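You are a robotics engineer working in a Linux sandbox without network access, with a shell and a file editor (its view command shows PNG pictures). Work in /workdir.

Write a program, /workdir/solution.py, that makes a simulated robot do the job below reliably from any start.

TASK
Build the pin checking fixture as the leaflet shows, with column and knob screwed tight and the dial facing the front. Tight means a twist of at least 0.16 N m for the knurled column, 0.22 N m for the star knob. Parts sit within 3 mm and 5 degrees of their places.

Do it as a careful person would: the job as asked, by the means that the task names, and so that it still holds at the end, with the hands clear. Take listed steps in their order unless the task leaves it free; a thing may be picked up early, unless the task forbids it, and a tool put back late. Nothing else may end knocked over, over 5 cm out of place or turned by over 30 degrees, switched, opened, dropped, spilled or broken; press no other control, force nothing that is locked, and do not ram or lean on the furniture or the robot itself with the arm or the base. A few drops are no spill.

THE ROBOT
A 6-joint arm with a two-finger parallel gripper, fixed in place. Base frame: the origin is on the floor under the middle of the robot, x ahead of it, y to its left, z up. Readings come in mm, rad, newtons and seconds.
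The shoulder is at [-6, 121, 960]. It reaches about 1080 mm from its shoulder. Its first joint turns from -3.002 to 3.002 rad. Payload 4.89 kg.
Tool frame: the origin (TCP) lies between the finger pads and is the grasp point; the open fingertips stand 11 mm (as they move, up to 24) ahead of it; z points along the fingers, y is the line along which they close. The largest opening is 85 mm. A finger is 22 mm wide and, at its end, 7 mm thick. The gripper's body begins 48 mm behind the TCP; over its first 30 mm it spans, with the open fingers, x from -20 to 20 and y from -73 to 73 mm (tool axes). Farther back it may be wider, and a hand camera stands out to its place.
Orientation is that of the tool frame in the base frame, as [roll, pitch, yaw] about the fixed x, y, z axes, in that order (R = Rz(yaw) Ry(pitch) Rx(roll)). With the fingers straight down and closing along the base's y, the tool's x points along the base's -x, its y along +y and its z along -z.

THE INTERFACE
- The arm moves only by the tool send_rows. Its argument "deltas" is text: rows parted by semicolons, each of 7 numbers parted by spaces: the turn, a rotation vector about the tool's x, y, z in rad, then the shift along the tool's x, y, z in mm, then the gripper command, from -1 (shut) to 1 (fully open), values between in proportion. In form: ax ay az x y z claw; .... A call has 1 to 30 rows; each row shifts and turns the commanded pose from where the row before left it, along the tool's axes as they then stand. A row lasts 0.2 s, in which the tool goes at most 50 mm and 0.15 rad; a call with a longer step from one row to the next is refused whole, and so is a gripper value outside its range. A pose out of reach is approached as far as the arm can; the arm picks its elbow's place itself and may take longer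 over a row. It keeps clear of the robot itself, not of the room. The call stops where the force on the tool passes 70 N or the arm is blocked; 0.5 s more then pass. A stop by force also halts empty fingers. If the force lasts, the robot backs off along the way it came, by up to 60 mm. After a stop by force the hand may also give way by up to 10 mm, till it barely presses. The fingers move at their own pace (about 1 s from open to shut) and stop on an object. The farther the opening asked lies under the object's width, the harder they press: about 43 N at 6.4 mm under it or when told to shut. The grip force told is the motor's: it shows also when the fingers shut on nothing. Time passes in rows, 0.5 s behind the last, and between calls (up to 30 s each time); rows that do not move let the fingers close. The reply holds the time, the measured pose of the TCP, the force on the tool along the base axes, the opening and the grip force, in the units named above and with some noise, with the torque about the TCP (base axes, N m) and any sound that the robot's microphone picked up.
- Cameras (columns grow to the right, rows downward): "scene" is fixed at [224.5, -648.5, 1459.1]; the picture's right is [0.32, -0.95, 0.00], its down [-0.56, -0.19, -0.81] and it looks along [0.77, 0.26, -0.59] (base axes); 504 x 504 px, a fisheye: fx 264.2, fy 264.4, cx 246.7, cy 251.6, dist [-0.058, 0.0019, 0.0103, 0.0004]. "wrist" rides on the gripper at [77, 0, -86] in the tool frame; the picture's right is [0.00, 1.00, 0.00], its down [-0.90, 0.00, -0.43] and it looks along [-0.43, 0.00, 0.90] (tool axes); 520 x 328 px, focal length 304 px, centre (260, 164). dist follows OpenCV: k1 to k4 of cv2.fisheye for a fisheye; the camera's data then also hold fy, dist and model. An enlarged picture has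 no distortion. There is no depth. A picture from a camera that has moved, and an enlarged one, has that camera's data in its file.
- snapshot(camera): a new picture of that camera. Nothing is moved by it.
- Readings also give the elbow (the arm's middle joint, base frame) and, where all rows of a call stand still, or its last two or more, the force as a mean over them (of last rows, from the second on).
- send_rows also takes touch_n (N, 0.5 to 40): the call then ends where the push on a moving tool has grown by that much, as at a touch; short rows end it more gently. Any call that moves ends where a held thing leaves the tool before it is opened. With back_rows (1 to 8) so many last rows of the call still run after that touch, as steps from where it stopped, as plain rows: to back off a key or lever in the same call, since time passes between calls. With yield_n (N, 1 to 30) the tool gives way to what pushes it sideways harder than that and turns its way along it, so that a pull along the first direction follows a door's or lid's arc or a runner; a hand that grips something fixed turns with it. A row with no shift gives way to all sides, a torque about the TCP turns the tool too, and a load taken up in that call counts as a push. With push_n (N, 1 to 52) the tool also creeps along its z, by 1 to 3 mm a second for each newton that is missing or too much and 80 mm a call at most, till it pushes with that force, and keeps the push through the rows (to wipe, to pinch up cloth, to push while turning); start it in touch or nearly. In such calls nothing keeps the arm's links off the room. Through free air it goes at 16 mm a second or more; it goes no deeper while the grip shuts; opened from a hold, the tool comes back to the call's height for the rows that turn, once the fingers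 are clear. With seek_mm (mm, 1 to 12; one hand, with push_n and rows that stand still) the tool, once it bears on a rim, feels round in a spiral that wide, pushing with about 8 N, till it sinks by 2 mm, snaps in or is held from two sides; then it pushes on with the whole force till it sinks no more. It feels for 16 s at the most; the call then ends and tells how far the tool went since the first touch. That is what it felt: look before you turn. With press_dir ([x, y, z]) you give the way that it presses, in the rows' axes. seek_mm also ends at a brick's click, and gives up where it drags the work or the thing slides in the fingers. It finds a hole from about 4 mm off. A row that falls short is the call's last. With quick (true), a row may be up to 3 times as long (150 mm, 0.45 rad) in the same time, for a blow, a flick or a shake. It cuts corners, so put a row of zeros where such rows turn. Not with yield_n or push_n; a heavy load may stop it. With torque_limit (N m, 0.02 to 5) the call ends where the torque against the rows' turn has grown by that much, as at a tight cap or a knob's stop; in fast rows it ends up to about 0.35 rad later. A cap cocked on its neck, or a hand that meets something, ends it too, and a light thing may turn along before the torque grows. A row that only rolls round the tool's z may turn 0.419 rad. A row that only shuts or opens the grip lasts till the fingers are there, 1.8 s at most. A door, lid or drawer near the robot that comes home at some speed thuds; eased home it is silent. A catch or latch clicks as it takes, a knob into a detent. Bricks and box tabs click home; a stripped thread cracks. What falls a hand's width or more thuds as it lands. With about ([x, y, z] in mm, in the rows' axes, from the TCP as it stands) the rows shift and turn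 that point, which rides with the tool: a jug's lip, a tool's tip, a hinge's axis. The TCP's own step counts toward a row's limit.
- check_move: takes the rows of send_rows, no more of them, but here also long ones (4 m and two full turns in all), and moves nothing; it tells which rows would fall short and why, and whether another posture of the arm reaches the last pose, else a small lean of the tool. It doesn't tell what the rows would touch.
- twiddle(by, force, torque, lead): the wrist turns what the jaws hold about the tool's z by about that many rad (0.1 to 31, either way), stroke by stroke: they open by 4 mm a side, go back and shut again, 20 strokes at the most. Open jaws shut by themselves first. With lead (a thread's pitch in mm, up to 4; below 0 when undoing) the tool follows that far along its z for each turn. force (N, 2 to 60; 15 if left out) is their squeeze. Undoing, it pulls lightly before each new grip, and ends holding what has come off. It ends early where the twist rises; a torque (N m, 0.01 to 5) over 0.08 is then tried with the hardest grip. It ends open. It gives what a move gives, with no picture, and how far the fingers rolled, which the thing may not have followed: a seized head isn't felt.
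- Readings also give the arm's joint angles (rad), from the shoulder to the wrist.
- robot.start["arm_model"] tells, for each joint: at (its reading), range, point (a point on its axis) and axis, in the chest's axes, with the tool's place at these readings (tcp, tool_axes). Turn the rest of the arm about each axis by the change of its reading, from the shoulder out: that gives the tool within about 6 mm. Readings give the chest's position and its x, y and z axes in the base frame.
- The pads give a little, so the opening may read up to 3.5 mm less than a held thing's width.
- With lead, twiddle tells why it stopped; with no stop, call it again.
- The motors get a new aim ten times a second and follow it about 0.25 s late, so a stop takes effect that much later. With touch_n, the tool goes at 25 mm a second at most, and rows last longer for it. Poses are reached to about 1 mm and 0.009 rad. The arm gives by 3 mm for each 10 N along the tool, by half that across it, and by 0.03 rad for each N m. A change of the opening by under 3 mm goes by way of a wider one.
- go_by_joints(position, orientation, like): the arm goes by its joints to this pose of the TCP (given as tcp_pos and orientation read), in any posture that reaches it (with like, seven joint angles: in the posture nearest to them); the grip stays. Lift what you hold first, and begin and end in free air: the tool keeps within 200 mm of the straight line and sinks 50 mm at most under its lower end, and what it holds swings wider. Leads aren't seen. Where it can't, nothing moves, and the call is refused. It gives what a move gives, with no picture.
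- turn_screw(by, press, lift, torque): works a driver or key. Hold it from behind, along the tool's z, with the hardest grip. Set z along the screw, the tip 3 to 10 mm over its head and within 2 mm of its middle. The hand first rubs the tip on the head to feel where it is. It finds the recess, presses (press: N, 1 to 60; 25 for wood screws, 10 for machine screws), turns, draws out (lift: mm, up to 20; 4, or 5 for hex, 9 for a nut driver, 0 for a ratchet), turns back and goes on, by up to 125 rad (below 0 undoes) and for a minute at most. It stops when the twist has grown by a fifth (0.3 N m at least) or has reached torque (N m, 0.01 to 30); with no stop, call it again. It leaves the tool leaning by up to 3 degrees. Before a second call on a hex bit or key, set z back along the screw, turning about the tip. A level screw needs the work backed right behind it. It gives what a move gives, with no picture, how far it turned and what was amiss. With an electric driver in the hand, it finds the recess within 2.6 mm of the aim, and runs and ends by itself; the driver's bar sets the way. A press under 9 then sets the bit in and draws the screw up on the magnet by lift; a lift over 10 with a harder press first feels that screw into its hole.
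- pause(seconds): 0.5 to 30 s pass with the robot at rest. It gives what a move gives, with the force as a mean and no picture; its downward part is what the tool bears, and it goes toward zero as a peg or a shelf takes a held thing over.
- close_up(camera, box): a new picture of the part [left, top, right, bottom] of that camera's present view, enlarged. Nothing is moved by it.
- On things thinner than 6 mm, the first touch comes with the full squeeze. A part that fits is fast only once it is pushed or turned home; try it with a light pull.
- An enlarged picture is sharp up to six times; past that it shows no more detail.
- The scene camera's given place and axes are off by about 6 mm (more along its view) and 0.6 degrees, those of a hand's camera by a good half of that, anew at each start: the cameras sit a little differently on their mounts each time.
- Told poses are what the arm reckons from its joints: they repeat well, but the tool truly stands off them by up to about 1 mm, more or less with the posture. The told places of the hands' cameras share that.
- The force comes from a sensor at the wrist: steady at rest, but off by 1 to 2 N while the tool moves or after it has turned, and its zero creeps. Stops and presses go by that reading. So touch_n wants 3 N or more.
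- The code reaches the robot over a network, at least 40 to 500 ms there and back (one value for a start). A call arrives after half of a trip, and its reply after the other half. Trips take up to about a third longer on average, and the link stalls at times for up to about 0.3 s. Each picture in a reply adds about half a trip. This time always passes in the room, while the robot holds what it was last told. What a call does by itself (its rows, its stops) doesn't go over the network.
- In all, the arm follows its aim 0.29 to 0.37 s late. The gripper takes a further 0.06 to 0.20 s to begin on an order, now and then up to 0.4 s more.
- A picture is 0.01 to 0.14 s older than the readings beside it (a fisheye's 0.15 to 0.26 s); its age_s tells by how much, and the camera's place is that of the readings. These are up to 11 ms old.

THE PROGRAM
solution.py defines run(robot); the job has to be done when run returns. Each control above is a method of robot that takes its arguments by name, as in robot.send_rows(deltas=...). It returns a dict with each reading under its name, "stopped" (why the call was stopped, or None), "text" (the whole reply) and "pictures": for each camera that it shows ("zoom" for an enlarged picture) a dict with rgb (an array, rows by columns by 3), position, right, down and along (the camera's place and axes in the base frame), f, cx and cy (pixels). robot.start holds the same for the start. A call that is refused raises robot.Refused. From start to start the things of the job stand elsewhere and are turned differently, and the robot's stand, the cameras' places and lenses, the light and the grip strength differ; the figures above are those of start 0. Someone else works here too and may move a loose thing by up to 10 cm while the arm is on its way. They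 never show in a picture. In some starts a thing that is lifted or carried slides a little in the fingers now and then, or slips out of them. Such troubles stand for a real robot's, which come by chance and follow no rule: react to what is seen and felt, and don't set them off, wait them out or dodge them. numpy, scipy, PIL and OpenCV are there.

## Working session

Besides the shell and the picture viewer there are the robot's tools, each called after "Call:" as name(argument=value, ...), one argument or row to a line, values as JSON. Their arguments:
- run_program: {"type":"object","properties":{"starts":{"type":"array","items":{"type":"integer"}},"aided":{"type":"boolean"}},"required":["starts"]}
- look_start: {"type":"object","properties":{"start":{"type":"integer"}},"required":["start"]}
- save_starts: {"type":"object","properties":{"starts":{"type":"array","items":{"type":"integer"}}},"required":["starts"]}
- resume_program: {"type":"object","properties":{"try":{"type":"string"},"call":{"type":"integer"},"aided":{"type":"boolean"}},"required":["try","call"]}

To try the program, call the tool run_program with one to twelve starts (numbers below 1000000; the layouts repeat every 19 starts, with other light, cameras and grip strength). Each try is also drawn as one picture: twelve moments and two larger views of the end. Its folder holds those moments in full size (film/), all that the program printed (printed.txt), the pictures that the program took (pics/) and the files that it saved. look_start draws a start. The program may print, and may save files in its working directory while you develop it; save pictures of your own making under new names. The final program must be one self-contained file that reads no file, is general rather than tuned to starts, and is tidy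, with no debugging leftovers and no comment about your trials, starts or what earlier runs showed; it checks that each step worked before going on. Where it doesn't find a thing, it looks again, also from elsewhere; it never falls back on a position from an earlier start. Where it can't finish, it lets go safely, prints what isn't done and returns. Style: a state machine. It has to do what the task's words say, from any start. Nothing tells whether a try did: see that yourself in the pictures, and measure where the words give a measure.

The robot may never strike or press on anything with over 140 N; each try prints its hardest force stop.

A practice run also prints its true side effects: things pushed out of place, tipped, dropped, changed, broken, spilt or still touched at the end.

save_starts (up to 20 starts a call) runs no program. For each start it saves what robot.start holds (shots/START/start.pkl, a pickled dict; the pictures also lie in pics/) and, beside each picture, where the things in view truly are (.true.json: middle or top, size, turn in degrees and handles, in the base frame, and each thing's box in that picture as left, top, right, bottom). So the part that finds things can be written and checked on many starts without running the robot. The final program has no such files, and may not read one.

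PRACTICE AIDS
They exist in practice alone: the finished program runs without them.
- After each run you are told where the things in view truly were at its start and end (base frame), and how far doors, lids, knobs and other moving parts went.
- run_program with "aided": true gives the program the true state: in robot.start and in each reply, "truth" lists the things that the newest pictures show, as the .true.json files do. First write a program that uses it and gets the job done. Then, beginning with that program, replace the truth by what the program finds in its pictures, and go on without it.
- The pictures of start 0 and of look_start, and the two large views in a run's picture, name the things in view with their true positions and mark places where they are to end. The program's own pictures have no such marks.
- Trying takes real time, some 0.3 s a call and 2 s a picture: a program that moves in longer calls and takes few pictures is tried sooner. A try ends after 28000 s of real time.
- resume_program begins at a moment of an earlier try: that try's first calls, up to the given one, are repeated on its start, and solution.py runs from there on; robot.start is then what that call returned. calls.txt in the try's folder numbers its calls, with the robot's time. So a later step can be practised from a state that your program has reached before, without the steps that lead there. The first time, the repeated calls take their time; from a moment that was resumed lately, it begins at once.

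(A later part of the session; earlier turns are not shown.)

```bash
cd /workdir && cat src/d_world.py src/e_arm.py
```

```text
# ---------------------------------------------------------------- what lies where

class World:
    """The things on the bench, and how they are found in pictures."""

    def __init__(self):
        def thing(name, kind, seat=None):
            return Thing(name, KINDS[kind], seat)

        self.base, self.block, self.cradle, self.leaflet = (thing(n, n) for n in ('base', 'block', 'cradle', 'leaflet'))
        self.parts = [
            thing('left vee block', 'vee', shift(-17, -38, 18)),
            thing('right vee block', 'vee', shift(17, -38, 18)),
            thing('end stop', 'stop', shift(-32.5, -38, 11.5)),
            thing('reference pin', 'pin', shift(0, -38, 45.3) @ turn(y=QUARTER)),
            thing('knurled column', 'column', shift(0, 20, 24)),
            thing('guide rod', 'rod', shift(0, 52, 8)),
            thing('height sleeve', 'sleeve', shift(0, 20, 54)),
            thing('gauge arm', 'arm', shift(0, 6.8, 74)),
            thing('thick washer', 'washer', shift(0, 20, 88)),
            thing('star knob', 'knob', shift(0, 20, 97)),
            thing('brass bush', 'bush', shift(0, -38, 76)),
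            thing('dial gauge', 'dial', shift(0, -38, 129.3)),
        ]
        self.named = {part.name: part for part in self.parts}
        for name, host, mouth in (('gauge arm', 'guide rod', (0, 0, 85)), ('brass bush', 'gauge arm', (0, -45, 14)),
                                  ('dial gauge', 'brass bush', (0, 0, 22))):
            self.named[name].host, self.named[name].mouth = self.named[host], mouth
        self.things = [self.base, self.block, self.cradle, self.leaflet] + self.parts
        for name, holder, place in (('guide rod', self.block, shift(-80, 0, 6)),
                                    ('reference pin', self.cradle, shift(z=23.4) @ turn(y=QUARTER))):
            self.named[name].carrier, self.named[name].place = holder, place
        self.grid = np.stack(np.meshgrid(np.arange(200, 1200, 5.0), np.arange(-500, 900, 5.0), [BENCH],
                                         indexing='ij'), -1)[:, :, 0]
        self.bare = np.zeros(self.grid.shape[:2], bool)
        self.on_bench, self.clutter = np.ones_like(self.bare), np.zeros_like(self.bare)
        self.border = None
        self.overview = []      # the views of the survey

    def bodies(self, *without):
        return [thing.body for thing in self.things if thing.pose is not None and thing not in without]

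    def sightings(self, views, paint, height=0.0):
        """For each cell of the grid, raised to a height over the bench: how many of the views show a paint there."""
        return sum((view.shows(pixels) & view.read(view.paints[paint], pixels)).astype(np.float32)
                   for view in views for pixels in [view.project(self.grid + height * UP)])

    def map_bench(self, views):
        """Notes where the views show bare bench; the bench's border is drawn round that."""
        self.bare |= self.sightings(views, 'bare') > 0
        solid = cv2.morphologyEx(self.bare.view(np.uint8), cv2.MORPH_OPEN, np.ones((7, 7)))
        _, labels, stats, _ = cv2.connectedComponentsWithStats(solid)
        top = labels == 1 + stats[1:, cv2.CC_STAT_AREA].argmax()
        self.border = cv2.convexHull(self.grid[top][:, :2].astype(np.float32))

    def inside_border(self, point):
        """How far a point lies inside the bench's border."""
        return cv2.pointPolygonTest(self.border, (float(point[0]), float(point[1])), True)

    def gap(self, points, enough, without):
        """The least distance of the points from the known things, or `enough` if it is more than that."""
        low, high = points.min(0), points.max(0)
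        gap = enough
        for shape, pose in self.bodies(*without):
            middle = apply(pose, shape.middle)
            if norm(middle - np.clip(middle, low, high)) < shape.radius + enough:
                gap = min(gap, shape.gap(apply(inverse(pose), points), enough))
        return gap

    def cells(self, points):
        places = np.round((points[..., :2] - self.grid[0, 0, :2]) / 5).astype(int)
        return tuple(np.moveaxis(np.clip(places, 0, np.array(self.bare.shape) - 1), -1, 0))

    def footprints(self, bodies):
        mask = np.zeros(self.bare.shape, np.uint8)
        for shape, pose in bodies:
            cv2.fillConvexPoly(mask, cv2.convexHull(np.c_[self.cells(apply(pose, shape.points))[::-1]].astype(np.int32)), 1)
        return mask

    def mark_clutter(self):
        """Notes the patches of the bench that are neither bare nor beside a known thing."""
        top = np.zeros(self.bare.shape, np.uint8)
        cv2.fillConvexPoly(top, np.c_[self.cells(self.border[:, 0])[::-1]].astype(np.int32), 1)
        self.on_bench = top.view(bool)
        explained = cv2.dilate(self.footprints(self.bodies()), np.ones((5, 5))).view(bool)
        rest = self.on_bench & ~self.bare & ~explained
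        self.clutter = cv2.morphologyEx(rest.view(np.uint8), cv2.MORPH_OPEN, np.ones((4, 4))).view(bool)

    def risk(self, points):
        """A cost for points that hang low over clutter, whose height isn't known."""
        heights = points[self.clutter[self.cells(points)], 2]
        return 6 * max(0.0, 1 - (heights.min() - BENCH) / 130) if len(heights) else 0.0

    def free_spots(self, part):
        """A few roomy places on the bench, within easy reach and not where the part is."""
        free = self.on_bench & ~self.clutter & ~self.footprints(self.bodies()).view(bool)
        room = 5 * cv2.distanceTransform(free.view(np.uint8), cv2.DIST_L2, 5)
        radius = np.hypot(self.grid[..., 0] - SHOULDER[0], self.grid[..., 1])
        score = np.minimum(room, 130) - np.maximum(abs(radius - 570) - 90, 0) / 2
        score[room < part.kind.shape.radius + 15] = -math.inf
        spots = []
        while len(spots) < 3 and score.max() > -math.inf:
            spots.append(self.grid[np.unravel_index(score.argmax(), score.shape)])
            score[np.linalg.norm(self.grid - spots[-1], axis=2) < 70] = -math.inf
        return spots

    def share_hidden(self, thing, eye):
        points = apply(thing.pose, thing.kind.shape.cloud[::9])
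        hidden = np.zeros(len(points), bool)
        for shape, pose in self.bodies(thing):
            hidden |= shape.covers(apply(inverse(pose), points), apply(inverse(pose), eye), 0)
        return hidden.mean()

    def riders(self, thing):
        return [part for part in self.parts if part.carrier is thing]

    def fit(self, thing, views, spread, pose=None, margin=0.02):
        """Fits a thing, with all that rides on it, to the views: near a pose, or near where it is thought to be.
        A pose in which it looks nearly the same is taken if that fits better by the margin."""
        pose = thing.pose if pose is None else pose
        riders = self.riders(thing)
        finds = [match(thing.kind.shape, start, views, self.bodies(thing, *riders), spread,
                       riders=[(rider.kind.shape, start @ rider.place) for rider in riders])
                 for start in [pose] + [pose @ double for double in thing.kind.doubles]]
        return max(finds, key=lambda found: found.support + margin * (found is finds[0]))

    def heights_along(self, view, pixel, thing):
        """The heights of the flat tops, near a pixel's ray, on which the thing could rest."""
        heights = {BENCH}
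        for shape, pose in self.bodies(thing, self.leaflet) if thing.kind.grips else ():
            for top in {round(apply(pose, piece)[:, 2].max()) for piece in shape.groups[0] if shape.radius > 50}:
                if shape.distance(apply(inverse(pose), [view.at_height(pixel, top + 8)]))[0] < 25:
                    heights.add(top)
        return heights

    def lookalikes(self, thing):
        """The middles of the other things of the same paint."""
        return [other.middle for other in self.things
                if other is not thing and other.pose is not None and other.kind.paint == thing.kind.paint]

    def has_room(self, thing, pose):
        """Whether the thing would lie inside no other at a pose."""
        cloud = apply(pose, thing.kind.shape.cloud)
        return all((shape.distance(apply(inverse(other), cloud)) < -4).mean() < 0.08
                   for shape, other in self.bodies(thing, *self.riders(thing)))

    def is_borne(self, thing, pose):
        """Whether the thing could rest at a pose: with its weight over where it touches the bench or other things."""
        shape = thing.kind.shape
        cloud, weight = apply(pose, shape.cloud), apply(pose, shape.pivot)
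        touching = (cloud[:, 2] < BENCH + 2) & (self.inside_border(weight) > -10)
        for other, place in self.bodies(thing, self.leaflet, *self.riders(thing)):
            if norm(apply(place, other.middle) - weight) < other.radius + 2 * shape.radius:
                touching |= other.distance(apply(inverse(place), cloud)) < 2.5
        if not touching.any() or cloud[:, 2].min() < BENCH - 2:
            return False
        return cv2.pointPolygonTest(cv2.convexHull(cloud[touching, :2].astype(np.float32)), weight[:2].tolist(), True) > -3

    def judge(self, thing, pose, views, spread):
        """Fits the thing near a pose; the match's support is lessened where the paint is wrong."""
        found = self.fit(thing, views, spread, pose)
        if found.support > 0.3:
            found.support *= paint_borne_out(thing.kind, found.pose, views, self.bodies(thing))
        return found

    def traces(self, thing, view, paint, gaps=9):
        """The pixels of a paint that may belong to a thing. On the bench any sharp detail may be steel, with gaps
        of some pixels in it; on the base and the holders, any glint away from the base's edges."""
        mask = view.paints[paint]
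        if paint == 'steel':
            mask = (mask | view.detail) & ~view.covered(self.bodies(thing))
            if thing.last_rest is not None:
                mask |= view.glints & ~view.covered(self.bodies(thing, self.base, self.block, self.cradle))
                mask &= ~view.lines(self.base.body)
        if paint in ('steel', 'dark', 'white'):
            mask = mask & ~view.covered(view.hand)
        mask = cv2.morphologyEx(mask.view(np.uint8), cv2.MORPH_OPEN, np.ones((2, 2)))
        return cv2.morphologyEx(mask, cv2.MORPH_CLOSE, np.ones((gaps, gaps) if paint == 'steel' else (3, 3))).view(bool)

    def candidates(self, thing, views, rests):
        """Poses that the thing's paint suggests in the views, the likeliest first."""
        found, taken = [], self.lookalikes(thing)
        for view in views:
            empty = view.paints['bare'] | view.covered(self.bodies(thing)) & ~view.detail
            for blob in blobs(self.traces(thing, view, thing.kind.paint)):
                pixel = centroid(blob)
                spot = view.at_height(pixel, BENCH + 10)
                if self.inside_border(spot) < -40 or any(
                        norm(view.project(middle) - pixel) < 6 * view.focal / norm(spot - view.eye) for middle in taken):
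                    continue
                for rest, height in itertools.product(rests, self.heights_along(view, pixel, thing)):
                    found += guesses(thing.kind, rest, height, view, blob, empty)
        return [pose for _, pose in sorted(found, key=lambda f: -f[0])]

    def doubt(self, thing, pose):
        """How much a find counts less: for having misled before, and for being there already in the survey if
        the thing was elsewhere then. It doesn't count at all where a thing like it is known to be."""
        shape = thing.kind.shape
        middle = apply(pose, shape.middle)
        if any(norm(middle - taken) < 10 for taken in self.lookalikes(thing)):
            return 1.0
        misled = sum(norm(middle - lead) < shape.radius for lead in thing.false_leads) if thing.pose is None else 0
        doubt = min(0.15 * misled, 0.35)
        if thing.last_rest is not None and norm(middle - apply(thing.last_rest, shape.middle)) > shape.radius:
            doubt += np.clip(support([(shape, pose)], self.overview, [])[0] - 0.35, 0, 0.3)
        return doubt

    def search(self, thing, views, rests, *likely):
        """The best match of a thing anywhere in the views: at a likely pose, or resting in one of the given ways."""
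        shape, best, tried = thing.kind.shape, Match(None), []
        spread = level(4 + shape.radius / 7, 9)
        known = [pose for pose in (thing.pose, thing.last_rest, *likely) if pose is not None]
        for k, pose in enumerate(known + self.candidates(thing, views, rests)):
            marks = apply(pose, [shape.low, shape.high])
            if any(abs(marks - old).max() < 4 for old in tried):
                continue
            tried.append(marks)
            found = self.judge(thing, pose, views, spread)
            found.support -= self.doubt(thing, found.pose)
            if found.support > best.support and found.seen > 0.35 and (
                    k < len(known) or self.is_borne(thing, found.pose) and self.has_room(thing, found.pose)):
                best = found
            if best.support > 0.9 or len(tried) >= 24:
                break
        return best

    def settle(self, part, pose, views):
        """Fits a part that may lie in any way, from a rough pose."""
        found = self.fit(part, views, (3, 3, 3, 0.1, 0.1, 0.1), pose)
        found = self.judge(part, found.pose, views, (1.5, 1.5, 1.5, 0.05, 0.05, 0.05))
        found.support -= self.doubt(part, found.pose) + 0.04
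        if found.support > 0.4 and not (self.has_room(part, found.pose) and self.is_borne(part, found.pose)):
            found.support -= 0.12
        return found if found.seen > 0.35 else Match(None)

    def discover(self, part, views, centre, reach):
        """The best match of a part within reach of a point, however it lies. Its usual ways to rest go first."""
        kind = part.kind
        best = self.search(part, views, kind.rests, self.base.pose @ part.seat)
        if best.support < 0.88:
            paints = {kind.paint, 'steel' if kind.painted else kind.paint}
            traces = [(view, np.any([self.traces(part, view, paint, round(6 * view.focal / norm(centre - view.eye)) | 1)
                                     for paint in paints], 0)) for view in views]
            space = Space(kind.shape, traces, self.bodies(part), centre, reach)
            space.costs[~self.on_bench[self.cells(space.points)]] = space.WORST
            best = best_of(best, *(self.settle(part, pose, views) for point in space.leads() for pose in space.poses(point)))
        if 0.45 < best.support < 0.8:
            rolls = [kind.shape.spun(*axis * angle) for axis in np.eye(3) for angle in (-0.7, -0.35, 0.35, 0.7)]
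            best = best_of(best, *(self.settle(part, best.pose @ roll, views) for roll in rolls))
        return Match(kind.usual(best.pose), best.support, best.seen) if best.support else best

    def find(self, thing, views):
        """Notes the pose of a thing if the views show it standing as usual."""
        found = self.search(thing, views, thing.kind.rests[:1])
        thing.pose = found.pose if found.support > 0.52 else None

    def find_roughly(self, thing):
        """Finds a thing by single views of the survey: for use while these don't agree yet."""
        found = max((self.search(thing, [view], thing.kind.rests[:1]) for view in self.overview),
                    key=lambda f: f.support * f.seen)
        thing.pose = found.pose if found.support * found.seen > 0.3 else None

    def find_leaflet(self):
        """Finds the leaflet by its leaning front, which faces the robot: white, with bare bench before its foot."""
        views, (foot, _, ridge) = self.overview, self.leaflet.kind.shape.points[:3]
        ends = [foot - [0, 12, 0], *(foot + np.outer(np.linspace(0.1, 0.8, 8) ** 2, ridge - foot))]
        layers = [self.sightings(views, 'white', z) - 3 * self.sightings(views, 'bare', z) for _, _, z in ends]
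        layers[0] *= -1
        best, pose = -math.inf, None
        for angle in np.arange(-135, -44, 2) * DEGREE:
            score = 0
            for end, layer in zip(ends, layers):
                line = apply(turn(z=angle), np.linspace(end, end * [-1, 1, 1], 85))
                kernel = np.zeros((101, 101), np.float32)
                kernel[tuple(np.round(line[:, :2] / 5 + 50).astype(int).T)] = 1
                score += cv2.filter2D(layer, -1, kernel / kernel.sum(), borderType=cv2.BORDER_CONSTANT)
            if score.max() > best:
                best, pose = score.max(), shift(*self.grid[np.unravel_index(score.argmax(), score.shape)]) @ turn(z=angle)
        found = self.fit(self.leaflet, views, level(20, 3), pose)
        self.leaflet.pose = found.pose if found.support > 0.3 else None

    def find_all(self):
        self.find_leaflet()
        for thing in sorted(self.things, key=lambda t: (t.kind.paint == 'steel', -t.kind.shape.radius)):
            if thing.place is None and thing is not self.leaflet:
                self.find(thing, self.overview)
        self.mark_clutter()

    def refresh(self, views, wanted):
        """Follows up the things that have been moved, and looks for those that are missing."""
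        for thing in self.things:
            if thing.carrier is not None or thing is self.leaflet:
                continue
            if thing.pose is not None:
                showing = [view for view in views if view.shows(view.project(thing.middle), 20)]
                found = self.judge(thing, thing.pose, showing, level(4, 5))
                if thing is wanted and found.support > 0.55:
                    thing.pose = found.pose
                if found.support > 0.55 or found.seen < 0.5:
                    continue
                if thing is wanted or any(view.paints['bare'][view.silhouette(thing.kind.shape.pieces, thing.pose)].mean() > 0.4
                                          for view in showing):
                    thing.lose()
            if thing.pose is None:
                self.find(thing, views)

    def neighbours(self, part):
        """The (gap, part) pairs of the other loose parts within a hand's room of a part, the nearest first."""
        gaps = [(min(part.gap_to(other, 40), other.gap_to(part, 40)), other) for other in self.parts
                if other is not part and other.carrier is None and other.pose is not None]
        return sorted((pair for pair in gaps if pair[0] < 40), key=lambda pair: pair[0])

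    def play(self, part):
        """The level shift by which the part's host stands off its own seat, where the two meet."""
        if not part.host:
            return np.zeros(3)
        return (apply(part.host.pose, part.mouth) - apply(self.base.pose @ part.host.seat, part.mouth)) * [1, 1, 0]

    def engaged(self, part):
        """Whether the part is on or in its place, though not necessarily home."""
        offset = part.pose[:3, 3] - (self.base.pose @ part.seat)[:3, 3]
        return norm(offset[:2]) < 5 and offset[2] < max(part.kind.entry - 4, 2)

    def misfit(self, part, pose):
        """How far a pose is from the part's seat: in mm beside and above it, and in degrees."""
        kind, seat = part.kind, self.base.pose @ part.seat
        offset = inverse(seat) @ pose
        angle = math.acos(min(1.0, abs(offset[2, 2]) if kind is KINDS['pin'] else offset[2, 2]))
        if kind.sides in (1, 2):
            angle = math.hypot(angle, wrap(heading(offset) * kind.sides) / kind.sides)
        way = np.subtract(*(apply(p, kind.mark or kind.shape.middle) for p in (pose, seat)))
        return norm(way[:2]), abs(way[2]), angle / DEGREE

    def sits_well(self, part, pose):
        beside, above, degrees = self.misfit(part, pose)
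        return beside < part.kind.tolerance and above < 2.8 and degrees < 4.5

    def measure(self, part, wide, close):
        """Fits a part that was left in the fixture: where it was left, cocked, stuck higher up, or anywhere near."""
        shape, spread = part.kind.shape, (2.5, 2.5, 3.5, 0.04, 0.04, 0.15)
        best = self.fit(part, wide + close, spread, margin=0.06)
        cocked = [shift(z=3) @ part.pose @ shape.spun(*axis * angle) for axis in np.eye(3)[:2] for angle in (-0.16, 0.16)]
        stuck = [shift(z=height) @ part.pose for height in range(6, int(part.kind.entry) + 4, 6)]
        for starts, enough in ((cocked, 0.92), (stuck, 0.7)):
            for start in starts if best.support < enough else ():
                found = self.fit(part, wide + close, spread, start, margin=0.06)
                if found.support > best.support + 0.08 and found.seen > 0.35:
                    best = found
        if best.support > 0.7:
            return best
        lead = self.discover(part, wide, part.middle, shape.radius + 22)
        found = self.fit(part, wide + close, (1, 1, 1, 0.02, 0.02, 0.02), lead.pose)
        return found if found.support > max(best.support + 0.15, 0.65) else best


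# ---------------------------------------------------------------- the arm

SHOULDER = np.array([60.0, 0.0, 960.0])
UPPER_ARM, FOREARM, WRIST_OFFSET, WRIST_LINK, HAND_LENGTH = 425.0, 392.0, 134.0, 100.0, 242.0
LINK_RADIUS = 44
OPEN = 85
LEAST_TURN = 0.009


def bearing_of(point):
    return math.atan2(point[1] - SHOULDER[1], point[0] - SHOULDER[0])


class Trouble(Exception):
    """A step didn't go as planned."""


class Posture:
    """How the arm stands, with its elbow up, for a pose of the tool."""

    def __init__(self, pose):
        self.pose = pose
        pointing = pose[:3, 2]
        self.wrist = pose[:3, 3] - HAND_LENGTH * pointing
        x, y, _ = self.wrist - SHOULDER
        self.swing = math.atan2(y, x) - math.asin(min(1.0, WRIST_OFFSET / math.hypot(x, y)))
        self.outward = np.array([math.cos(self.swing), math.sin(self.swing), 0])
        self.sideways = np.array([-math.sin(self.swing), math.cos(self.swing), 0])
        along_link = self.sideways @ pose[:3, :2]
        self.roll = math.atan2(along_link[0], along_link[1])
        link = pose[:3, :2] @ [-math.cos(self.roll), math.sin(self.roll)]
        self.knuckle = self.wrist - WRIST_LINK * link
        out, up = (self.knuckle - SHOULDER) @ self.outward, self.knuckle[2] - SHOULDER[2]
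        self.span = max(math.hypot(out, up), 1.0)
        cosine = (UPPER_ARM ** 2 + self.span ** 2 - FOREARM ** 2) / (2 * UPPER_ARM * self.span)
        self.shoulder_angle = math.atan2(out, up) - math.acos(np.clip(cosine, -1, 1))

    @property
    def slack(self):
        """About how many mm the tool is inside what the arm reaches without coming near the robot's body."""
        farthest_back = np.interp(self.swing, [0.1, 0.25], [-0.62, -0.3])
        return min(806 - self.span, self.span - 153, (self.shoulder_angle - farthest_back) * 300)

    @property
    def reachable(self):
        """Whether the arm gets there. A hand that points along the wrist's offset brings its camera near the arm."""
        across = self.pose[:3, 2] @ self.sideways
        camera_clear = abs(across) < 0.87 and (across > -0.82 or -1.4 < self.roll < 0.25)
        return self.slack > 0 and abs(self.roll) < 2.98 and camera_clear

    @property
    def links(self):
        """Points along the middle of the wrist's housings and of the forearm."""
        elbow = SHOULDER + UPPER_ARM * (math.sin(self.shoulder_angle) * self.outward + math.cos(self.shoulder_angle) * UP)
        joints = [self.wrist + 100 * self.pose[:3, 2], self.wrist, self.knuckle, self.knuckle - WRIST_OFFSET * self.sideways]
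        housings = [np.linspace(a, b + 30 * (b - a) / norm(b - a), 6) for a, b in zip(joints, joints[1:])]
        return np.vstack([*housings, np.linspace(joints[-1], elbow, 12)])

    @property
    def polar(self):
        """The TCP's bearing, radius and height, the tool's lean outward and sideways, and its roll."""
        x, y, _ = self.pose[:3, 3] - SHOULDER
        bearing = math.atan2(y, x)
        lean = (turn(z=-bearing) @ self.pose)[:2, 2]
        return np.array([bearing, math.hypot(x, y), self.pose[2, 3], *lean, self.roll])

    @classmethod
    def at(cls, polar):
        bearing, radius, height, outward, sideways, roll = polar
        lean = math.hypot(outward, sideways)
        tip = np.array([sideways, -outward]) * math.asin(lean) / max(lean, 1e-9)
        pose = shift(*SHOULDER[:2]) @ turn(z=bearing) @ shift(radius, 0, height) @ turn(*tip) @ DOWN
        return cls(pose @ turn(z=roll - cls(pose).roll))


def steps_between(start, end, length, angle=0.13):
    """Poses along the straight way from start to end, at most a length and an angle apart."""
    way, vector = end[:3, 3] - start[:3, 3], turn_vector(inverse(start) @ end)
    count = max(1, math.ceil(norm(way) / length), math.ceil(norm(vector) / angle))
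    return [shift(*way * k / count) @ start @ turn(*vector * k / count) for k in range(1, count + 1)]


class Arm:
    """The robot's controls, by poses in the base frame, and its newest readings."""

    def __init__(self, robot):
        self.robot = robot
        self.opening = OPEN
        self.note(robot.start)

    def note(self, reply):
        self.reply = reply
        self.pose = shift(*reply['tcp_pos'])
        self.pose[:3, :3] = Rotation.from_euler('xyz', reply['orientation']).as_matrix()
        self.width = reply['width']
        return reply

    @property
    def height(self):
        return self.pose[2, 3]

    @property
    def twist(self):
        """The torque against a turn of the tool about its z."""
        return -float(self.pose[:3, 2] @ self.reply['wrist_torque'])

    def follow(self, poses, rests=1, **options):
        """Goes through the poses, a row for each, and returns why it was stopped, if it was.
        The robot rounds each row's numbers, so the next row makes up for that."""
        aim, rows = self.pose, []
        for pose in poses + poses[-1:] * rests:
            step = inverse(aim) @ pose
            vector, way = turn_vector(step).round(3), step[:3, 3].round(1)
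            aim = aim @ shift(*way) @ turn(*vector)
            rows.append(' '.join(f'{value:.3f}' for value in (*vector, *way, 2 * self.opening / OPEN - 1)))
        for first in range(0, len(rows), 30):
            if self.note(self.robot.send_rows(deltas=';'.join(rows[first:first + 30]), **options))['stopped']:
                break
        return self.reply['stopped']

    def glide(self, goal, pace=20, tip=(0, 0, 0), **options):
        """Goes straight to a pose, at `pace` mm a row. The arm moves in whole mm and in whole least turns along
        the base's axes; of such moves, that one is taken which brings the tool's point `tip` nearest its place."""
        vector = np.round(turn_vector(goal @ inverse(self.pose)) / LEAST_TURN) * LEAST_TURN
        turned = shift(*self.pose[:3, 3]) @ turn(*vector) @ shift(*-self.pose[:3, 3]) @ self.pose
        end = shift(*np.round(apply(goal, tip) - apply(turned, tip))) @ turned
        return self.follow(steps_between(self.pose, end, pace), **options)

    def move_by(self, way, pace, **options):
        return self.glide(shift(*way) @ self.pose, pace, **options)

    def miss(self, goal):
        """How far the tool is from a pose, in mm, with each degree counted as one more."""
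        return norm(goal[:3, 3] - self.pose[:3, 3]) + angle_apart(goal, self.pose) / DEGREE

    def set_opening(self, opening, rests=0):
        self.opening = float(np.clip(opening, 0, OPEN))
        self.follow([self.pose], rests)
```

```bash
cd /workdir && cat src/f_plan.py
```

```text
# ---------------------------------------------------------------- planning

CRUISE = BENCH + 175    # on longer ways, the hand and its load stay above this
LEANS = all_round(24) + [side * degrees * DEGREE for side in (-1, 1) for degrees in (22.5, 37.5)]


@dataclass
class Plan:
    """How a part is to be held and where it is to go."""
    hold: np.ndarray        # the tool's pose in the part's frame
    width: float
    opening: float          # of the fingers on the way in
    goal: np.ndarray        # the part's pose there: in the base's frame if it is to be fitted
    fitting: bool


@functools.lru_cache(maxsize=None)
def hand_cloud(width):
    return np.vstack([shape.cloud for shape in hand(width)])


@functools.lru_cache(maxsize=None)
def holds(kind):
    """All poses of the tool in a part's frame at which the pads bear on it; with the width and a cost of each."""
    found = []
    for rank, grip in enumerate(kind.grips):
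        patch, reach = np.insert(grip.patch, 1, 0, axis=1), finger_reach(grip.width)
        usual = None
        for lean, slide, less in itertools.product(LEANS, (0, -4, 4, -8, 8), (0, -3, 1.5, 3, 5, 7.5, 11, 16, 22)):
            tool = turn(y=lean) @ shift(slide, 0, grip.depth - less - reach)
            x, _, z = apply(inverse(tool), patch).T
            bearing = np.clip((reach - z - 1.5) / 3, 0, 1) @ ((abs(x) < 10) & (z > reach - 34))
            usual = usual or bearing
            if bearing >= 0.2 * usual:
                cost = 2 * rank + 10 * max(0.0, 1 - bearing / usual) + abs(slide) / 4 + abs(less) / 6
                found += [(frame @ tool, grip.width, cost) for frame in grip.frames]
    return [np.array(column) for column in zip(*found)]


def lean_of(tools):
    return np.arccos(np.clip(-tools[..., 2, 2], -1, 1))


def leaning_costs(tools, widths, most):
    """The cost of each pose's lean; infinite beyond `most` degrees, and where a fingertip would meet the bench."""
    x, y, z, height = tools[:, 2].T
    lowest = height + z * finger_reach(widths) - abs(x) * 11 - abs(y) * (widths / 2 + 7.5)
    return np.where((lean_of(tools) > most * DEGREE) | (lowest < BENCH + 0.9), math.inf, 6 * lean_of(tools))


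def backed_off(tool, shape, pose):
    """The pose of the tool, drawn back along its z, at which the fingertips are well clear of a body."""
    nearest = apply(inverse(tool) @ pose, shape.points)[:, 2].min()
    return tool @ shift(z=min(-70.0, nearest - 55))


class Planner:
    """Chooses holds, places, viewpoints and ways that keep clear of all things on the bench."""

    def __init__(self, world, camera):
        self.world, self.camera = world, camera
        self.shunned = []       # poses of the tool at which something went wrong

    def mishaps_near(self, tool):
        return sum(norm(tool[:3, 3] - pose[:3, 3]) < 80 and angle_apart(pose, tool) < 20 * DEGREE
                   for pose in self.shunned)

    def crowding(self, tool, opening, without=(), load=None, least=0.5, wanted=6.0):
        """A cost that grows as the hand nears anything; infinite where it would touch, or can't get there."""
        posture, mishaps = Posture(tool), self.mishaps_near(tool)
        if not posture.reachable or mishaps > 3:
            return math.inf
        cloud, links = apply(tool, hand_cloud(round(opening))), posture.links
        if cloud[:, 2].min() < BENCH + 0.9 or links[:, 2].min() < BENCH + LINK_RADIUS + 40:
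            return math.inf
        if load:
            cloud = np.vstack([cloud, apply(tool @ load.place, load.kind.shape.cloud)])
            without = (*without, load)
        gap = min(self.world.gap(cloud, wanted, without), self.world.gap(links, LINK_RADIUS + wanted, without) - LINK_RADIUS)
        if gap < least:
            return math.inf
        awkward = 3 * max(0.0, 1 - posture.slack / 25) + 12 * max(0, mishaps - 1)
        return 10 * (1 - gap / wanted) ** 2 + self.world.risk(cloud) + awkward

    def way_in(self, part, pose, tool, width, openings, least, wanted):
        """The cost of bringing the hand round a part at a pose (or away from it), and the best opening for that."""
        shape = part.kind.shape
        cost = self.crowding(tool, width, [part], None, least, wanted)
        if cost == math.inf or shape.gap(apply(inverse(pose) @ tool, hand_cloud(round(width + 3))), 1) < 0.4:
            return math.inf, None
        back = backed_off(tool, shape, pose)
        choices = []
        for opening in openings:
            way = [tool, tool @ shift(z=-15), tool @ shift(z=-35), back]
            worst = max(self.crowding(pose, opening, [part], None, least, wanted) for pose in way)
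            choices.append((worst + len(choices), opening))
            if choices[-1][0] < len(choices):
                break
        worst, opening = min(choices)
        return max(cost, worst), opening

    def plan(self, part, goals, lean, least):
        """The best way to bring a part to one of the (cost, pose) goals, with the hand leaning there by at most
        `lean` degrees: hold, width, opening and goal. `least` is the room that the hand needs where it picks."""
        tools, widths, costs = holds(part.kind)
        priors = costs + leaning_costs(part.pose @ tools, widths, 62) + np.array(
            [cost + 2 * leaning_costs(pose @ tools, widths, lean) for cost, pose in goals])
        picks, places, best, lowest = {}, {}, None, math.inf
        order = np.argsort(priors, axis=None)[:np.isfinite(priors).sum()]
        for g, k in zip(*np.unravel_index(order, priors.shape)):
            if priors[g, k] >= lowest - 0.5 or len(picks) + len(places) > 5000:
                break
            if k not in picks:
                openings = [min(OPEN, widths[k] + more) for more in (16, 8)]
                picks[k] = self.way_in(part, part.pose, part.pose @ tools[k], widths[k], openings, least, 5)
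            if priors[g, k] + picks[k][0] >= lowest:
                continue
            goal = goals[g][1]
            key = (goal @ tools[k] * [100, 100, 100, 2]).round().astype(int).tobytes()
            if key not in places:
                places[key] = self.way_in(part, goal, goal @ tools[k], widths[k], [widths[k] + 7], 0.5, 2.5)[0]
                if not Posture(shift(z=part.kind.entry + 25) @ goal @ tools[k]).reachable:
                    places[key] = math.inf
            rolls = sum(max(0.0, abs(Posture(pose @ tools[k]).roll) - 1.5) for pose in (part.pose, goal))
            total = priors[g, k] + picks[k][0] + places[key] + rolls
            if total < lowest:
                best, lowest = (tools[k], widths[k], picks[k][1], goal), total
        return best

    def seats(self, part):
        """The (cost, pose) goals at which a part may be fitted. The dial can be turned once it is in."""
        seat = self.world.base.pose @ part.seat
        if part.kind is KINDS['dial']:
            return [(bool(angle) * 8 + abs(angle), seat @ turn(z=angle)) for angle in all_round(24)]
        twins = [shift(z=part.kind.drop) @ seat @ turn(z=angle) for angle in all_round(part.kind.sides or 24)]
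        if part.kind is KINDS['pin']:
            return [(0, twin @ shift(z=0.4) @ flip) for twin in twins for flip in (np.eye(4), DOWN)]
        return [(0, twin) for twin in twins]

    def plan_fitting(self, part):
        found = self.plan(part, self.seats(part), part.kind.lean, 2.0)
        return found and Plan(*found[:3], inverse(self.world.base.pose) @ found[3], True)

    def free_places(self, part):
        """For each way in which a part can rest, the usual one first: its (cost, pose) goals on free spots."""
        spots = self.world.free_spots(part)
        kind = part.kind
        for rest in [kind.rests[0], *(resting(kind.shape, slant) for slant in kind.slants), *kind.rests[1:]] if spots else ():
            middle = apply(rest, kind.shape.middle) * [1, 1, 0]
            yield [(k / 2, shift(*spot) @ turn(z=angle) @ shift(*-middle) @ rest)
                   for k, spot in enumerate(spots) for angle in all_round(8)]

    def plan_moving(self, part):
        for goals in self.free_places(part):
            found = self.plan(part, goals, 77, 0.5)
            if found:
                return Plan(*found, False)
        return None

    def plan_putting_away(self, part, width):
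        """A plan that sets the held part down on a free spot: as it can rest, or else as it hangs."""
        hold, spins = inverse(part.place), [turn(z=angle) for angle in all_round(1 if part.kind.sides else 24)]
        for goals in self.free_places(part):
            choices = [(cost + 12 * lean_of(pose @ spin @ hold), pose @ spin) for cost, pose in goals for spin in spins]
            for _, goal in sorted(choices, key=lambda choice: choice[0])[:48]:
                if lean_of(goal @ hold) < 70 * DEGREE and self.crowding(shift(z=3) @ goal @ hold, width + 7, [part]) < math.inf:
                    return Plan(hold, width, width + 7, goal, False)
        for spot in self.world.free_spots(part):
            goal = shift(*spot + 8 * UP) @ resting(part.kind.shape, shift(*-part.middle) @ part.pose)
            return Plan(hold, width, width + 7, goal, False)
        return None

    def vantage(self, thing, point, distance, azimuth, opening, load=None):
        """A pose of the tool from which the camera sees a point from a distance, if it can along an azimuth."""
        aim = apply(self.camera.mount, [0, 0, distance])
        options = sorted((2 * abs(offset) + abs(tilt) / 10, offset, tilt)
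                         for offset in all_round(12) for tilt in (0, 12, -12, 24, 36))
        best, lowest = None, math.inf
        for cost, offset, tilt in options:
            if cost >= lowest:
                break
            tool = shift(*point) @ turn(z=azimuth + offset) @ turn(y=-tilt * DEGREE) @ DOWN @ shift(*-aim)
            cost += self.crowding(tool, opening, load=load, least=10, wanted=25)
            if cost < lowest and thing and thing.pose is not None:
                cost += 6 * self.world.share_hidden(thing, (tool @ self.camera.mount)[:3, 3])
            if cost < lowest:
                best, lowest = tool, cost
        if best is None:
            raise Trouble('there is no place to look from')
        return best

    def route(self, start, goal, opening, load):
        """Poses that lead from start to goal, over the top of everything unless the way is short."""
        a, b = Posture(start).polar, Posture(goal).polar
        hang = 30 if load is None else max(30, np.linalg.norm(apply(load.place, load.kind.shape.points), axis=1).max())
        short = norm(start[:3, 3] - goal[:3, 3]) < 130 or min(a[2], b[2]) > CRUISE + hang
        ways = [[a, b]] if short else []
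        for more, radius in ((0, 1200), (0, 680), (70, 680), (140, 560)):
            tops = [np.r_[p[:2], max(p[2], CRUISE + hang + more), p[3:]] for p in (a, b)]
            inner = [np.r_[p[0], min(p[1], radius), p[2:]] for p in tops]
            ways.append([a, tops[0], inner[0], inner[1], tops[1], b])
        best, lowest = None, math.inf
        for way in ways:
            poses = self.along(way)
            cost = sum(min(50.0, self.crowding(pose, opening, load=load, wanted=15)) for pose in poses[:-1])
            if cost < lowest:
                best, lowest = poses, cost
            if cost < 8:
                break
        return [pose for pair in zip([start] + best[:-1], best[:-1] + [goal]) for pose in steps_between(*pair, 46, 0.145)]

    @staticmethod
    def within_reach(polar):
        """The pose at polar coordinates, drawn in or out to where the arm reaches."""
        polar = polar.copy()
        posture = Posture.at(polar)
        while posture.slack < 5 and abs(polar[1] - 560) > 8:
            polar[1] += 8 * np.sign(560 - polar[1])
            posture = Posture.at(polar)
        return posture.pose

    def along(self, way):
        """Poses between the polar corners of a way."""
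        poses = []
        for a, b in zip(way, way[1:]):
            bearing, radius, height, outward, sideways, roll = b - a
            length = norm([bearing * max(a[1], b[1]), radius, height])
            count = math.ceil(max(length / 40, norm([abs(roll) + abs(bearing), 1.4 * outward, 1.4 * sideways]) / 0.135))
            poses += [self.within_reach(polar) for polar in np.linspace(a, b, count + 1)[1:]]
        return poses or [Posture.at(way[-1]).pose]
```

```bash
cd /workdir && sed -n 1,270p src/g_job.py
```

```text
# ---------------------------------------------------------------- the job

STATIONS = [(450, -10, -10), (450, 420, -10), (570, 420, 5), (720, 420, 14), (720, -10, 14), (570, -10, 5)]
TILES = [[0, 0, 325, 205], [195, 0, 520, 205]]
LOOKOUTS = [(x, y, BENCH) for x, side in ((400, 1), (650, -1), (900, 1)) for y in (-220, 150, 520)[::side]]
PROBES = [np.array([x, y, 0]) for x in range(-2, 3) for y in range(-2, 3) if abs(x * y) < 4]
PITCH = 1.25
LOBE = 60 * DEGREE
PATIENCE = 24    # how often a state may be entered for the same part


class Job:
    """The state machine. Each state is a method that returns the next one, or raises Trouble."""

    def __init__(self, robot):
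        self.robot = robot
        self.arm = Arm(robot)
        self.camera = Camera(robot.start['pictures']['wrist'], self.arm.pose)
        self.world = World()
        self.planner = Planner(self.world, self.camera)
        self.part = self.plan = None
        self.calibrated = False
        self.shaken = False     # whether something has fallen since the fixture was last inspected
        self.amiss = set()      # parts that sit badly in the fixture and can't be gripped there
        self.flips = 0          # how often the gauge arm was found upside down
        self.visits = collections.Counter()

    def run(self):
        state = self.survey
        while state:
            self.visits[state.__name__, self.part] += 1
            if self.visits[state.__name__, self.part] > PATIENCE:
                state = self.finish
            try:
                state = state()
            except (Trouble, self.robot.Refused) as trouble:
                print(f'{self.part.name if self.part else "bench"}, {state.__name__}: {trouble}')
                state = None if state == self.finish else self.recover

    # ---- moving and looking

    def travel(self, goal):
        stopped = self.arm.follow(self.planner.route(self.arm.pose, goal, self.arm.opening, self.load))
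        if stopped or self.arm.miss(goal) > 12:
            self.planner.shunned.append(goal)
            raise Trouble(f'the arm did not get there ({stopped or "it fell short"})')

    def picture(self, box=None):
        if box is None:
            picture = self.robot.snapshot(camera='wrist')['pictures']['wrist']
        else:
            picture = self.robot.close_up(camera='wrist', box=box)['pictures']['zoom']
        return View(self.camera, picture, self.arm.pose, self.arm.width)

    def close_up(self, *things):
        points = np.vstack([apply(thing.pose, thing.kind.shape.points) for thing in things])
        return self.picture(self.camera.box_round(points, self.arm.pose))

    def face(self, thing, distance, azimuth, point=None):
        point = thing.middle if point is None else point
        self.travel(self.planner.vantage(thing, point, distance, azimuth, self.arm.opening, self.load))

    def sight_base(self, views, spread, weight=1.0):
        base = self.world.base
        found = self.world.fit(base, views, spread)
        self.trace('base', found)
        if found.support < 0.5:
            base.lose()
            raise Trouble('the base is not where it was')
        base.pose = blend(base.pose, found.pose, weight)

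    def check_fit(self, *parts):
        """Measures from two sides how parts sit in the fixture. One that sits amiss counts as loose again."""
        world, wide, close = self.world, [], []
        azimuth = heading(self.arm.pose @ DOWN)
        for offset in (0, math.copysign(QUARTER, Posture(self.arm.pose).roll)):
            self.face(parts[-1], 200, azimuth + offset)
            wide.append(self.close_up(*parts, world.base))
            close.append(self.close_up(*parts))
        self.sight_base(wide, level(1.5, 1, 1))
        for part in parts:
            found = world.measure(part, wide, close)
            beside, above, degrees = world.misfit(part, found.pose)
            self.trace('verify', found, part, 'misfit %.1f mm %.1f up %.1f deg' % (beside, above, degrees))
            if found.support < 0.45 and found.seen > 0.25:
                print(f'{part.name}: it is not seen in its place')
                part.lose()
            elif world.sits_well(part, found.pose):
                part.put(found.pose, world.base)
            else:
                print(f'{part.name}: it sits {math.hypot(beside, above):.1f} mm and {degrees:.1f} degrees off its place')
                part.put(found.pose)

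    # ---- the part in the hand

    @property
    def load(self):
        return self.part if self.part and self.part.carrier is self.arm else None

    @property
    def holding(self):
        return self.arm.width > self.plan.width - 5

    @property
    def pads(self):
        """The frame between the pads, in the tool's."""
        return shift(z=finger_reach(self.plan.width) - 8)

    def fit_load(self, view, along, across, degrees):
        """Fits the held part, letting it lie somewhat farther along the fingers, across them, or turned."""
        spread = (across, 0.7, along, 0.008, degrees * DEGREE, 0.01)
        return match(*self.part.body, [view], self.world.bodies(self.part), spread, self.arm.pose @ self.pads)

    def check_hold(self):
        if not self.holding:
            raise Trouble('it has slipped out of the fingers')

    def sight_load(self):
        """Follows the held part up if it has slid in the fingers; returns whether it is seen there."""
        self.check_hold()
        view = self.close_up(self.part)
        still = self.fit_load(view, 0.3, 0.7, 0.5)
        self.trace('load', still)
        slid = best_of(*(self.fit_load(view, along, 0.3, degrees) for along, degrees in ((5, 3), (14, 15), (4, 30))))
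        self.trace('load', slid, 'diff %.1f' % view.difference(*self.part.body, slid.pose))
        if slid.support > max(still.support + 0.1, 0.45) and view.difference(*self.part.body, slid.pose) > 0.9:
            self.part.pose = slid.pose
        return max(still.support, slid.support) > 0.45

    def target(self):
        """The pose of the tool at which the held part is at its goal."""
        goal = self.plan.goal
        if self.plan.fitting:
            goal = shift(*self.world.play(self.part)) @ self.world.base.pose @ goal
        return goal @ inverse(self.part.place)

    def height_to_go(self):
        return self.arm.height - self.target()[2, 3]

    def hover(self, height):
        """Brings the lower end of the held part to a height straight above its goal."""
        target, points = self.target(), apply(self.part.place, self.part.kind.shape.points)
        heights = apply(target, points)[:, 2]
        tip = points[heights < heights.min() + 0.5].mean(0)
        for _ in range(2):
            self.arm.glide(shift(z=height) @ target, 4, tip)
        self.trace('hover', target)

    def insert(self, enough):
        """Lowers the held part to within `enough` of its seat; where it catches, it is tried a little to each side.
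        If it gets no lower than a slide in the fingers explains, but is hemmed in, it has arrived too."""
        arm, kind = self.arm, self.part.kind
        self.hover(min(kind.entry + 3, self.height_to_go() + 1))
        lowest, spots, tries = math.inf, [], 0
        for force in [5] * 22 + [8] * 10:
            touched = arm.move_by((0, 0, kind.drop / 2 - self.height_to_go() - 6), 0.8, touch_n=force)
            self.trace('touch', self.target())
            self.check_hold()
            if not (touched or kind.drop):
                raise Trouble('it meets nothing where its seat should be')
            height, tries = self.height_to_go(), tries + 1
            if height < lowest - 1.5 or not spots:
                lowest, spots, tries = height, self.spots_to_try(height < kind.entry - 4), 0
            if height < enough or tries in (3, 7) and height < enough + 8 and self.is_hemmed_in():
                return
            spot = spots.pop(0)
            arm.move_by((0, 0, max(spot[2] - arm.height, 1)), 3)
            arm.move_by((spot - arm.pose[:3, 3]) * [1, 1, 0], 3)
        raise Trouble('it does not go in')

    def is_hemmed_in(self):
        """Whether the held part meets something to both sides along the fingers' closing line; and for a vee block,
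        which may have only one end in its pocket, also across that line."""
        arm, start = self.arm, self.arm.pose
        ways = [(0, 4), (0, -4)] + [(4, 0), (-4, 0)] * (self.part.kind is KINDS['vee'])
        arm.move_by(UP, 3)
        met = all(arm.glide(shift(z=1) @ start @ shift(*way), 0.8, touch_n=5) for way in ways)
        arm.glide(start, 1)
        self.trace('hemmed in', met)
        return met

    def spots_to_try(self, engaged):
        """Places for the TCP just above and beside where it is: first toward the seat, the way it is pushed,
        and along the pads, where the hold is least well known."""
        arm = self.arm
        lead = np.array(arm.reply['wrist_force']) / 6 if engaged else self.target()[:3, 3] - arm.pose[:3, 3]
        lead = np.clip(lead, -1, 1) * [1, 1, 0]
        probes = [probe for probe in PROBES if 0 < norm(probe) < (1.5 if engaged else 3)]
        probes.sort(key=lambda probe: norm(probe - lead) + 0.5 * abs((probe - lead) @ arm.pose[:3, 1]))
        return [arm.pose[:3, 3] + probe + 2 * UP for probe in probes]

    def square_up(self, highest):
        """Brings the hand onto the axis of a part that stands on its thread, if it is askew, or too high or low."""
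        arm, spot = self.arm, (self.part.pose @ self.plan.hold)[:3, 3]
        x, y, height = arm.pose[:3, 3] - spot
        if math.hypot(x, y) > 2 or lean_of(arm.pose) > 2.2 * DEGREE or not -2 < height < highest:
            arm.set_opening(self.plan.width + 15, 2)
            arm.glide(shift(*spot + 3 * UP) @ turn(z=heading(arm.pose @ DOWN)) @ DOWN, 2, touch_n=10)
            self.trace('squared up', self.part.pose @ self.plan.hold)

    def let_go(self):
        arm, part = self.arm, self.part
        part.put(part.pose)
        arm.set_opening(max(self.plan.width + 7, arm.width), 2)
        clear = backed_off(arm.pose, part.kind.shape, part.pose)
        arm.glide(arm.pose @ shift(z=-12), 4)
        arm.glide(clear, 15)
        arm.set_opening(OPEN)

    # ---- states

    def survey(self):
        """Looks over the whole bench."""
        self.arm.set_opening(OPEN)
        views, aside = [], 35 * ((self.visits['survey', None] - 1) % 3)
        for x, y, tilt in STATIONS:
            self.travel(shift(x + aside / 2, y - aside, BENCH + 370) @ turn(y=-tilt * DEGREE) @ DOWN)
            views += [self.picture(tile) for tile in TILES]
        self.camera.learn_tint(views)
        self.world.map_bench(views)
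        self.world.overview = views
        return self.calibrate

    def calibrate(self):
        """Learns from views of the base how the camera sits; then finds all else in the survey's pictures."""
        world, base = self.world, self.world.base
        world.find_roughly(base)
        if base.pose is None:
            raise Trouble('the base is not seen')
        world.find_leaflet()
        views = []
        for height, rolls in ((215, (-2.1, 0, 2.1)), (135, (2.1, 0, -2.1))):
            for roll in rolls:
                over = shift(*base.middle[:2], BENCH + height) @ DOWN
                self.travel(self.planner.within_reach(np.r_[Posture(over).polar[:5], roll]))
                views.append(self.close_up(base))
        fit = calibrate(self.camera, base, views)
        self.trace('calibration', fit)
        if fit < 0.7:
            self.camera.correction = np.eye(4)
            raise Trouble('the views of the base do not agree')
        self.calibrated = True
        world.map_bench(views)
        world.find_all()
        return self.choose

    def choose(self):
        """Takes up the leaflet's next part."""
        world = self.world
        left = [part for part in world.parts if part.carrier is not world.base]
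        self.part = left[0] if left else self.part
        if world.base.pose is None or self.part.pose is None:
            return self.hunt
        if self.shaken or not left:
            return self.inspect
        return self.prepare if self.part.examined or world.engaged(self.part) else self.locate

    def hunt(self):
        """Looks for the base or the part, whichever is missing: from three sides round where it was,
        then all over the bench."""
        world, best = self.world, Match(None)
        thing = world.base if world.base.pose is None else self.part.carrier or self.part
        turned = self.visits['hunt', self.part] - 1
        turned = 0.4 * (turned % 4) * (-1) ** turned
        looks = [(point, [turned]) for point in LOOKOUTS]
        if thing.last_seen is not None:
            looks.insert(0, ((*thing.last_seen[:2], BENCH + 20), [turned - 1.6, turned, turned + 1.6]))
        for point, angles in looks:
```

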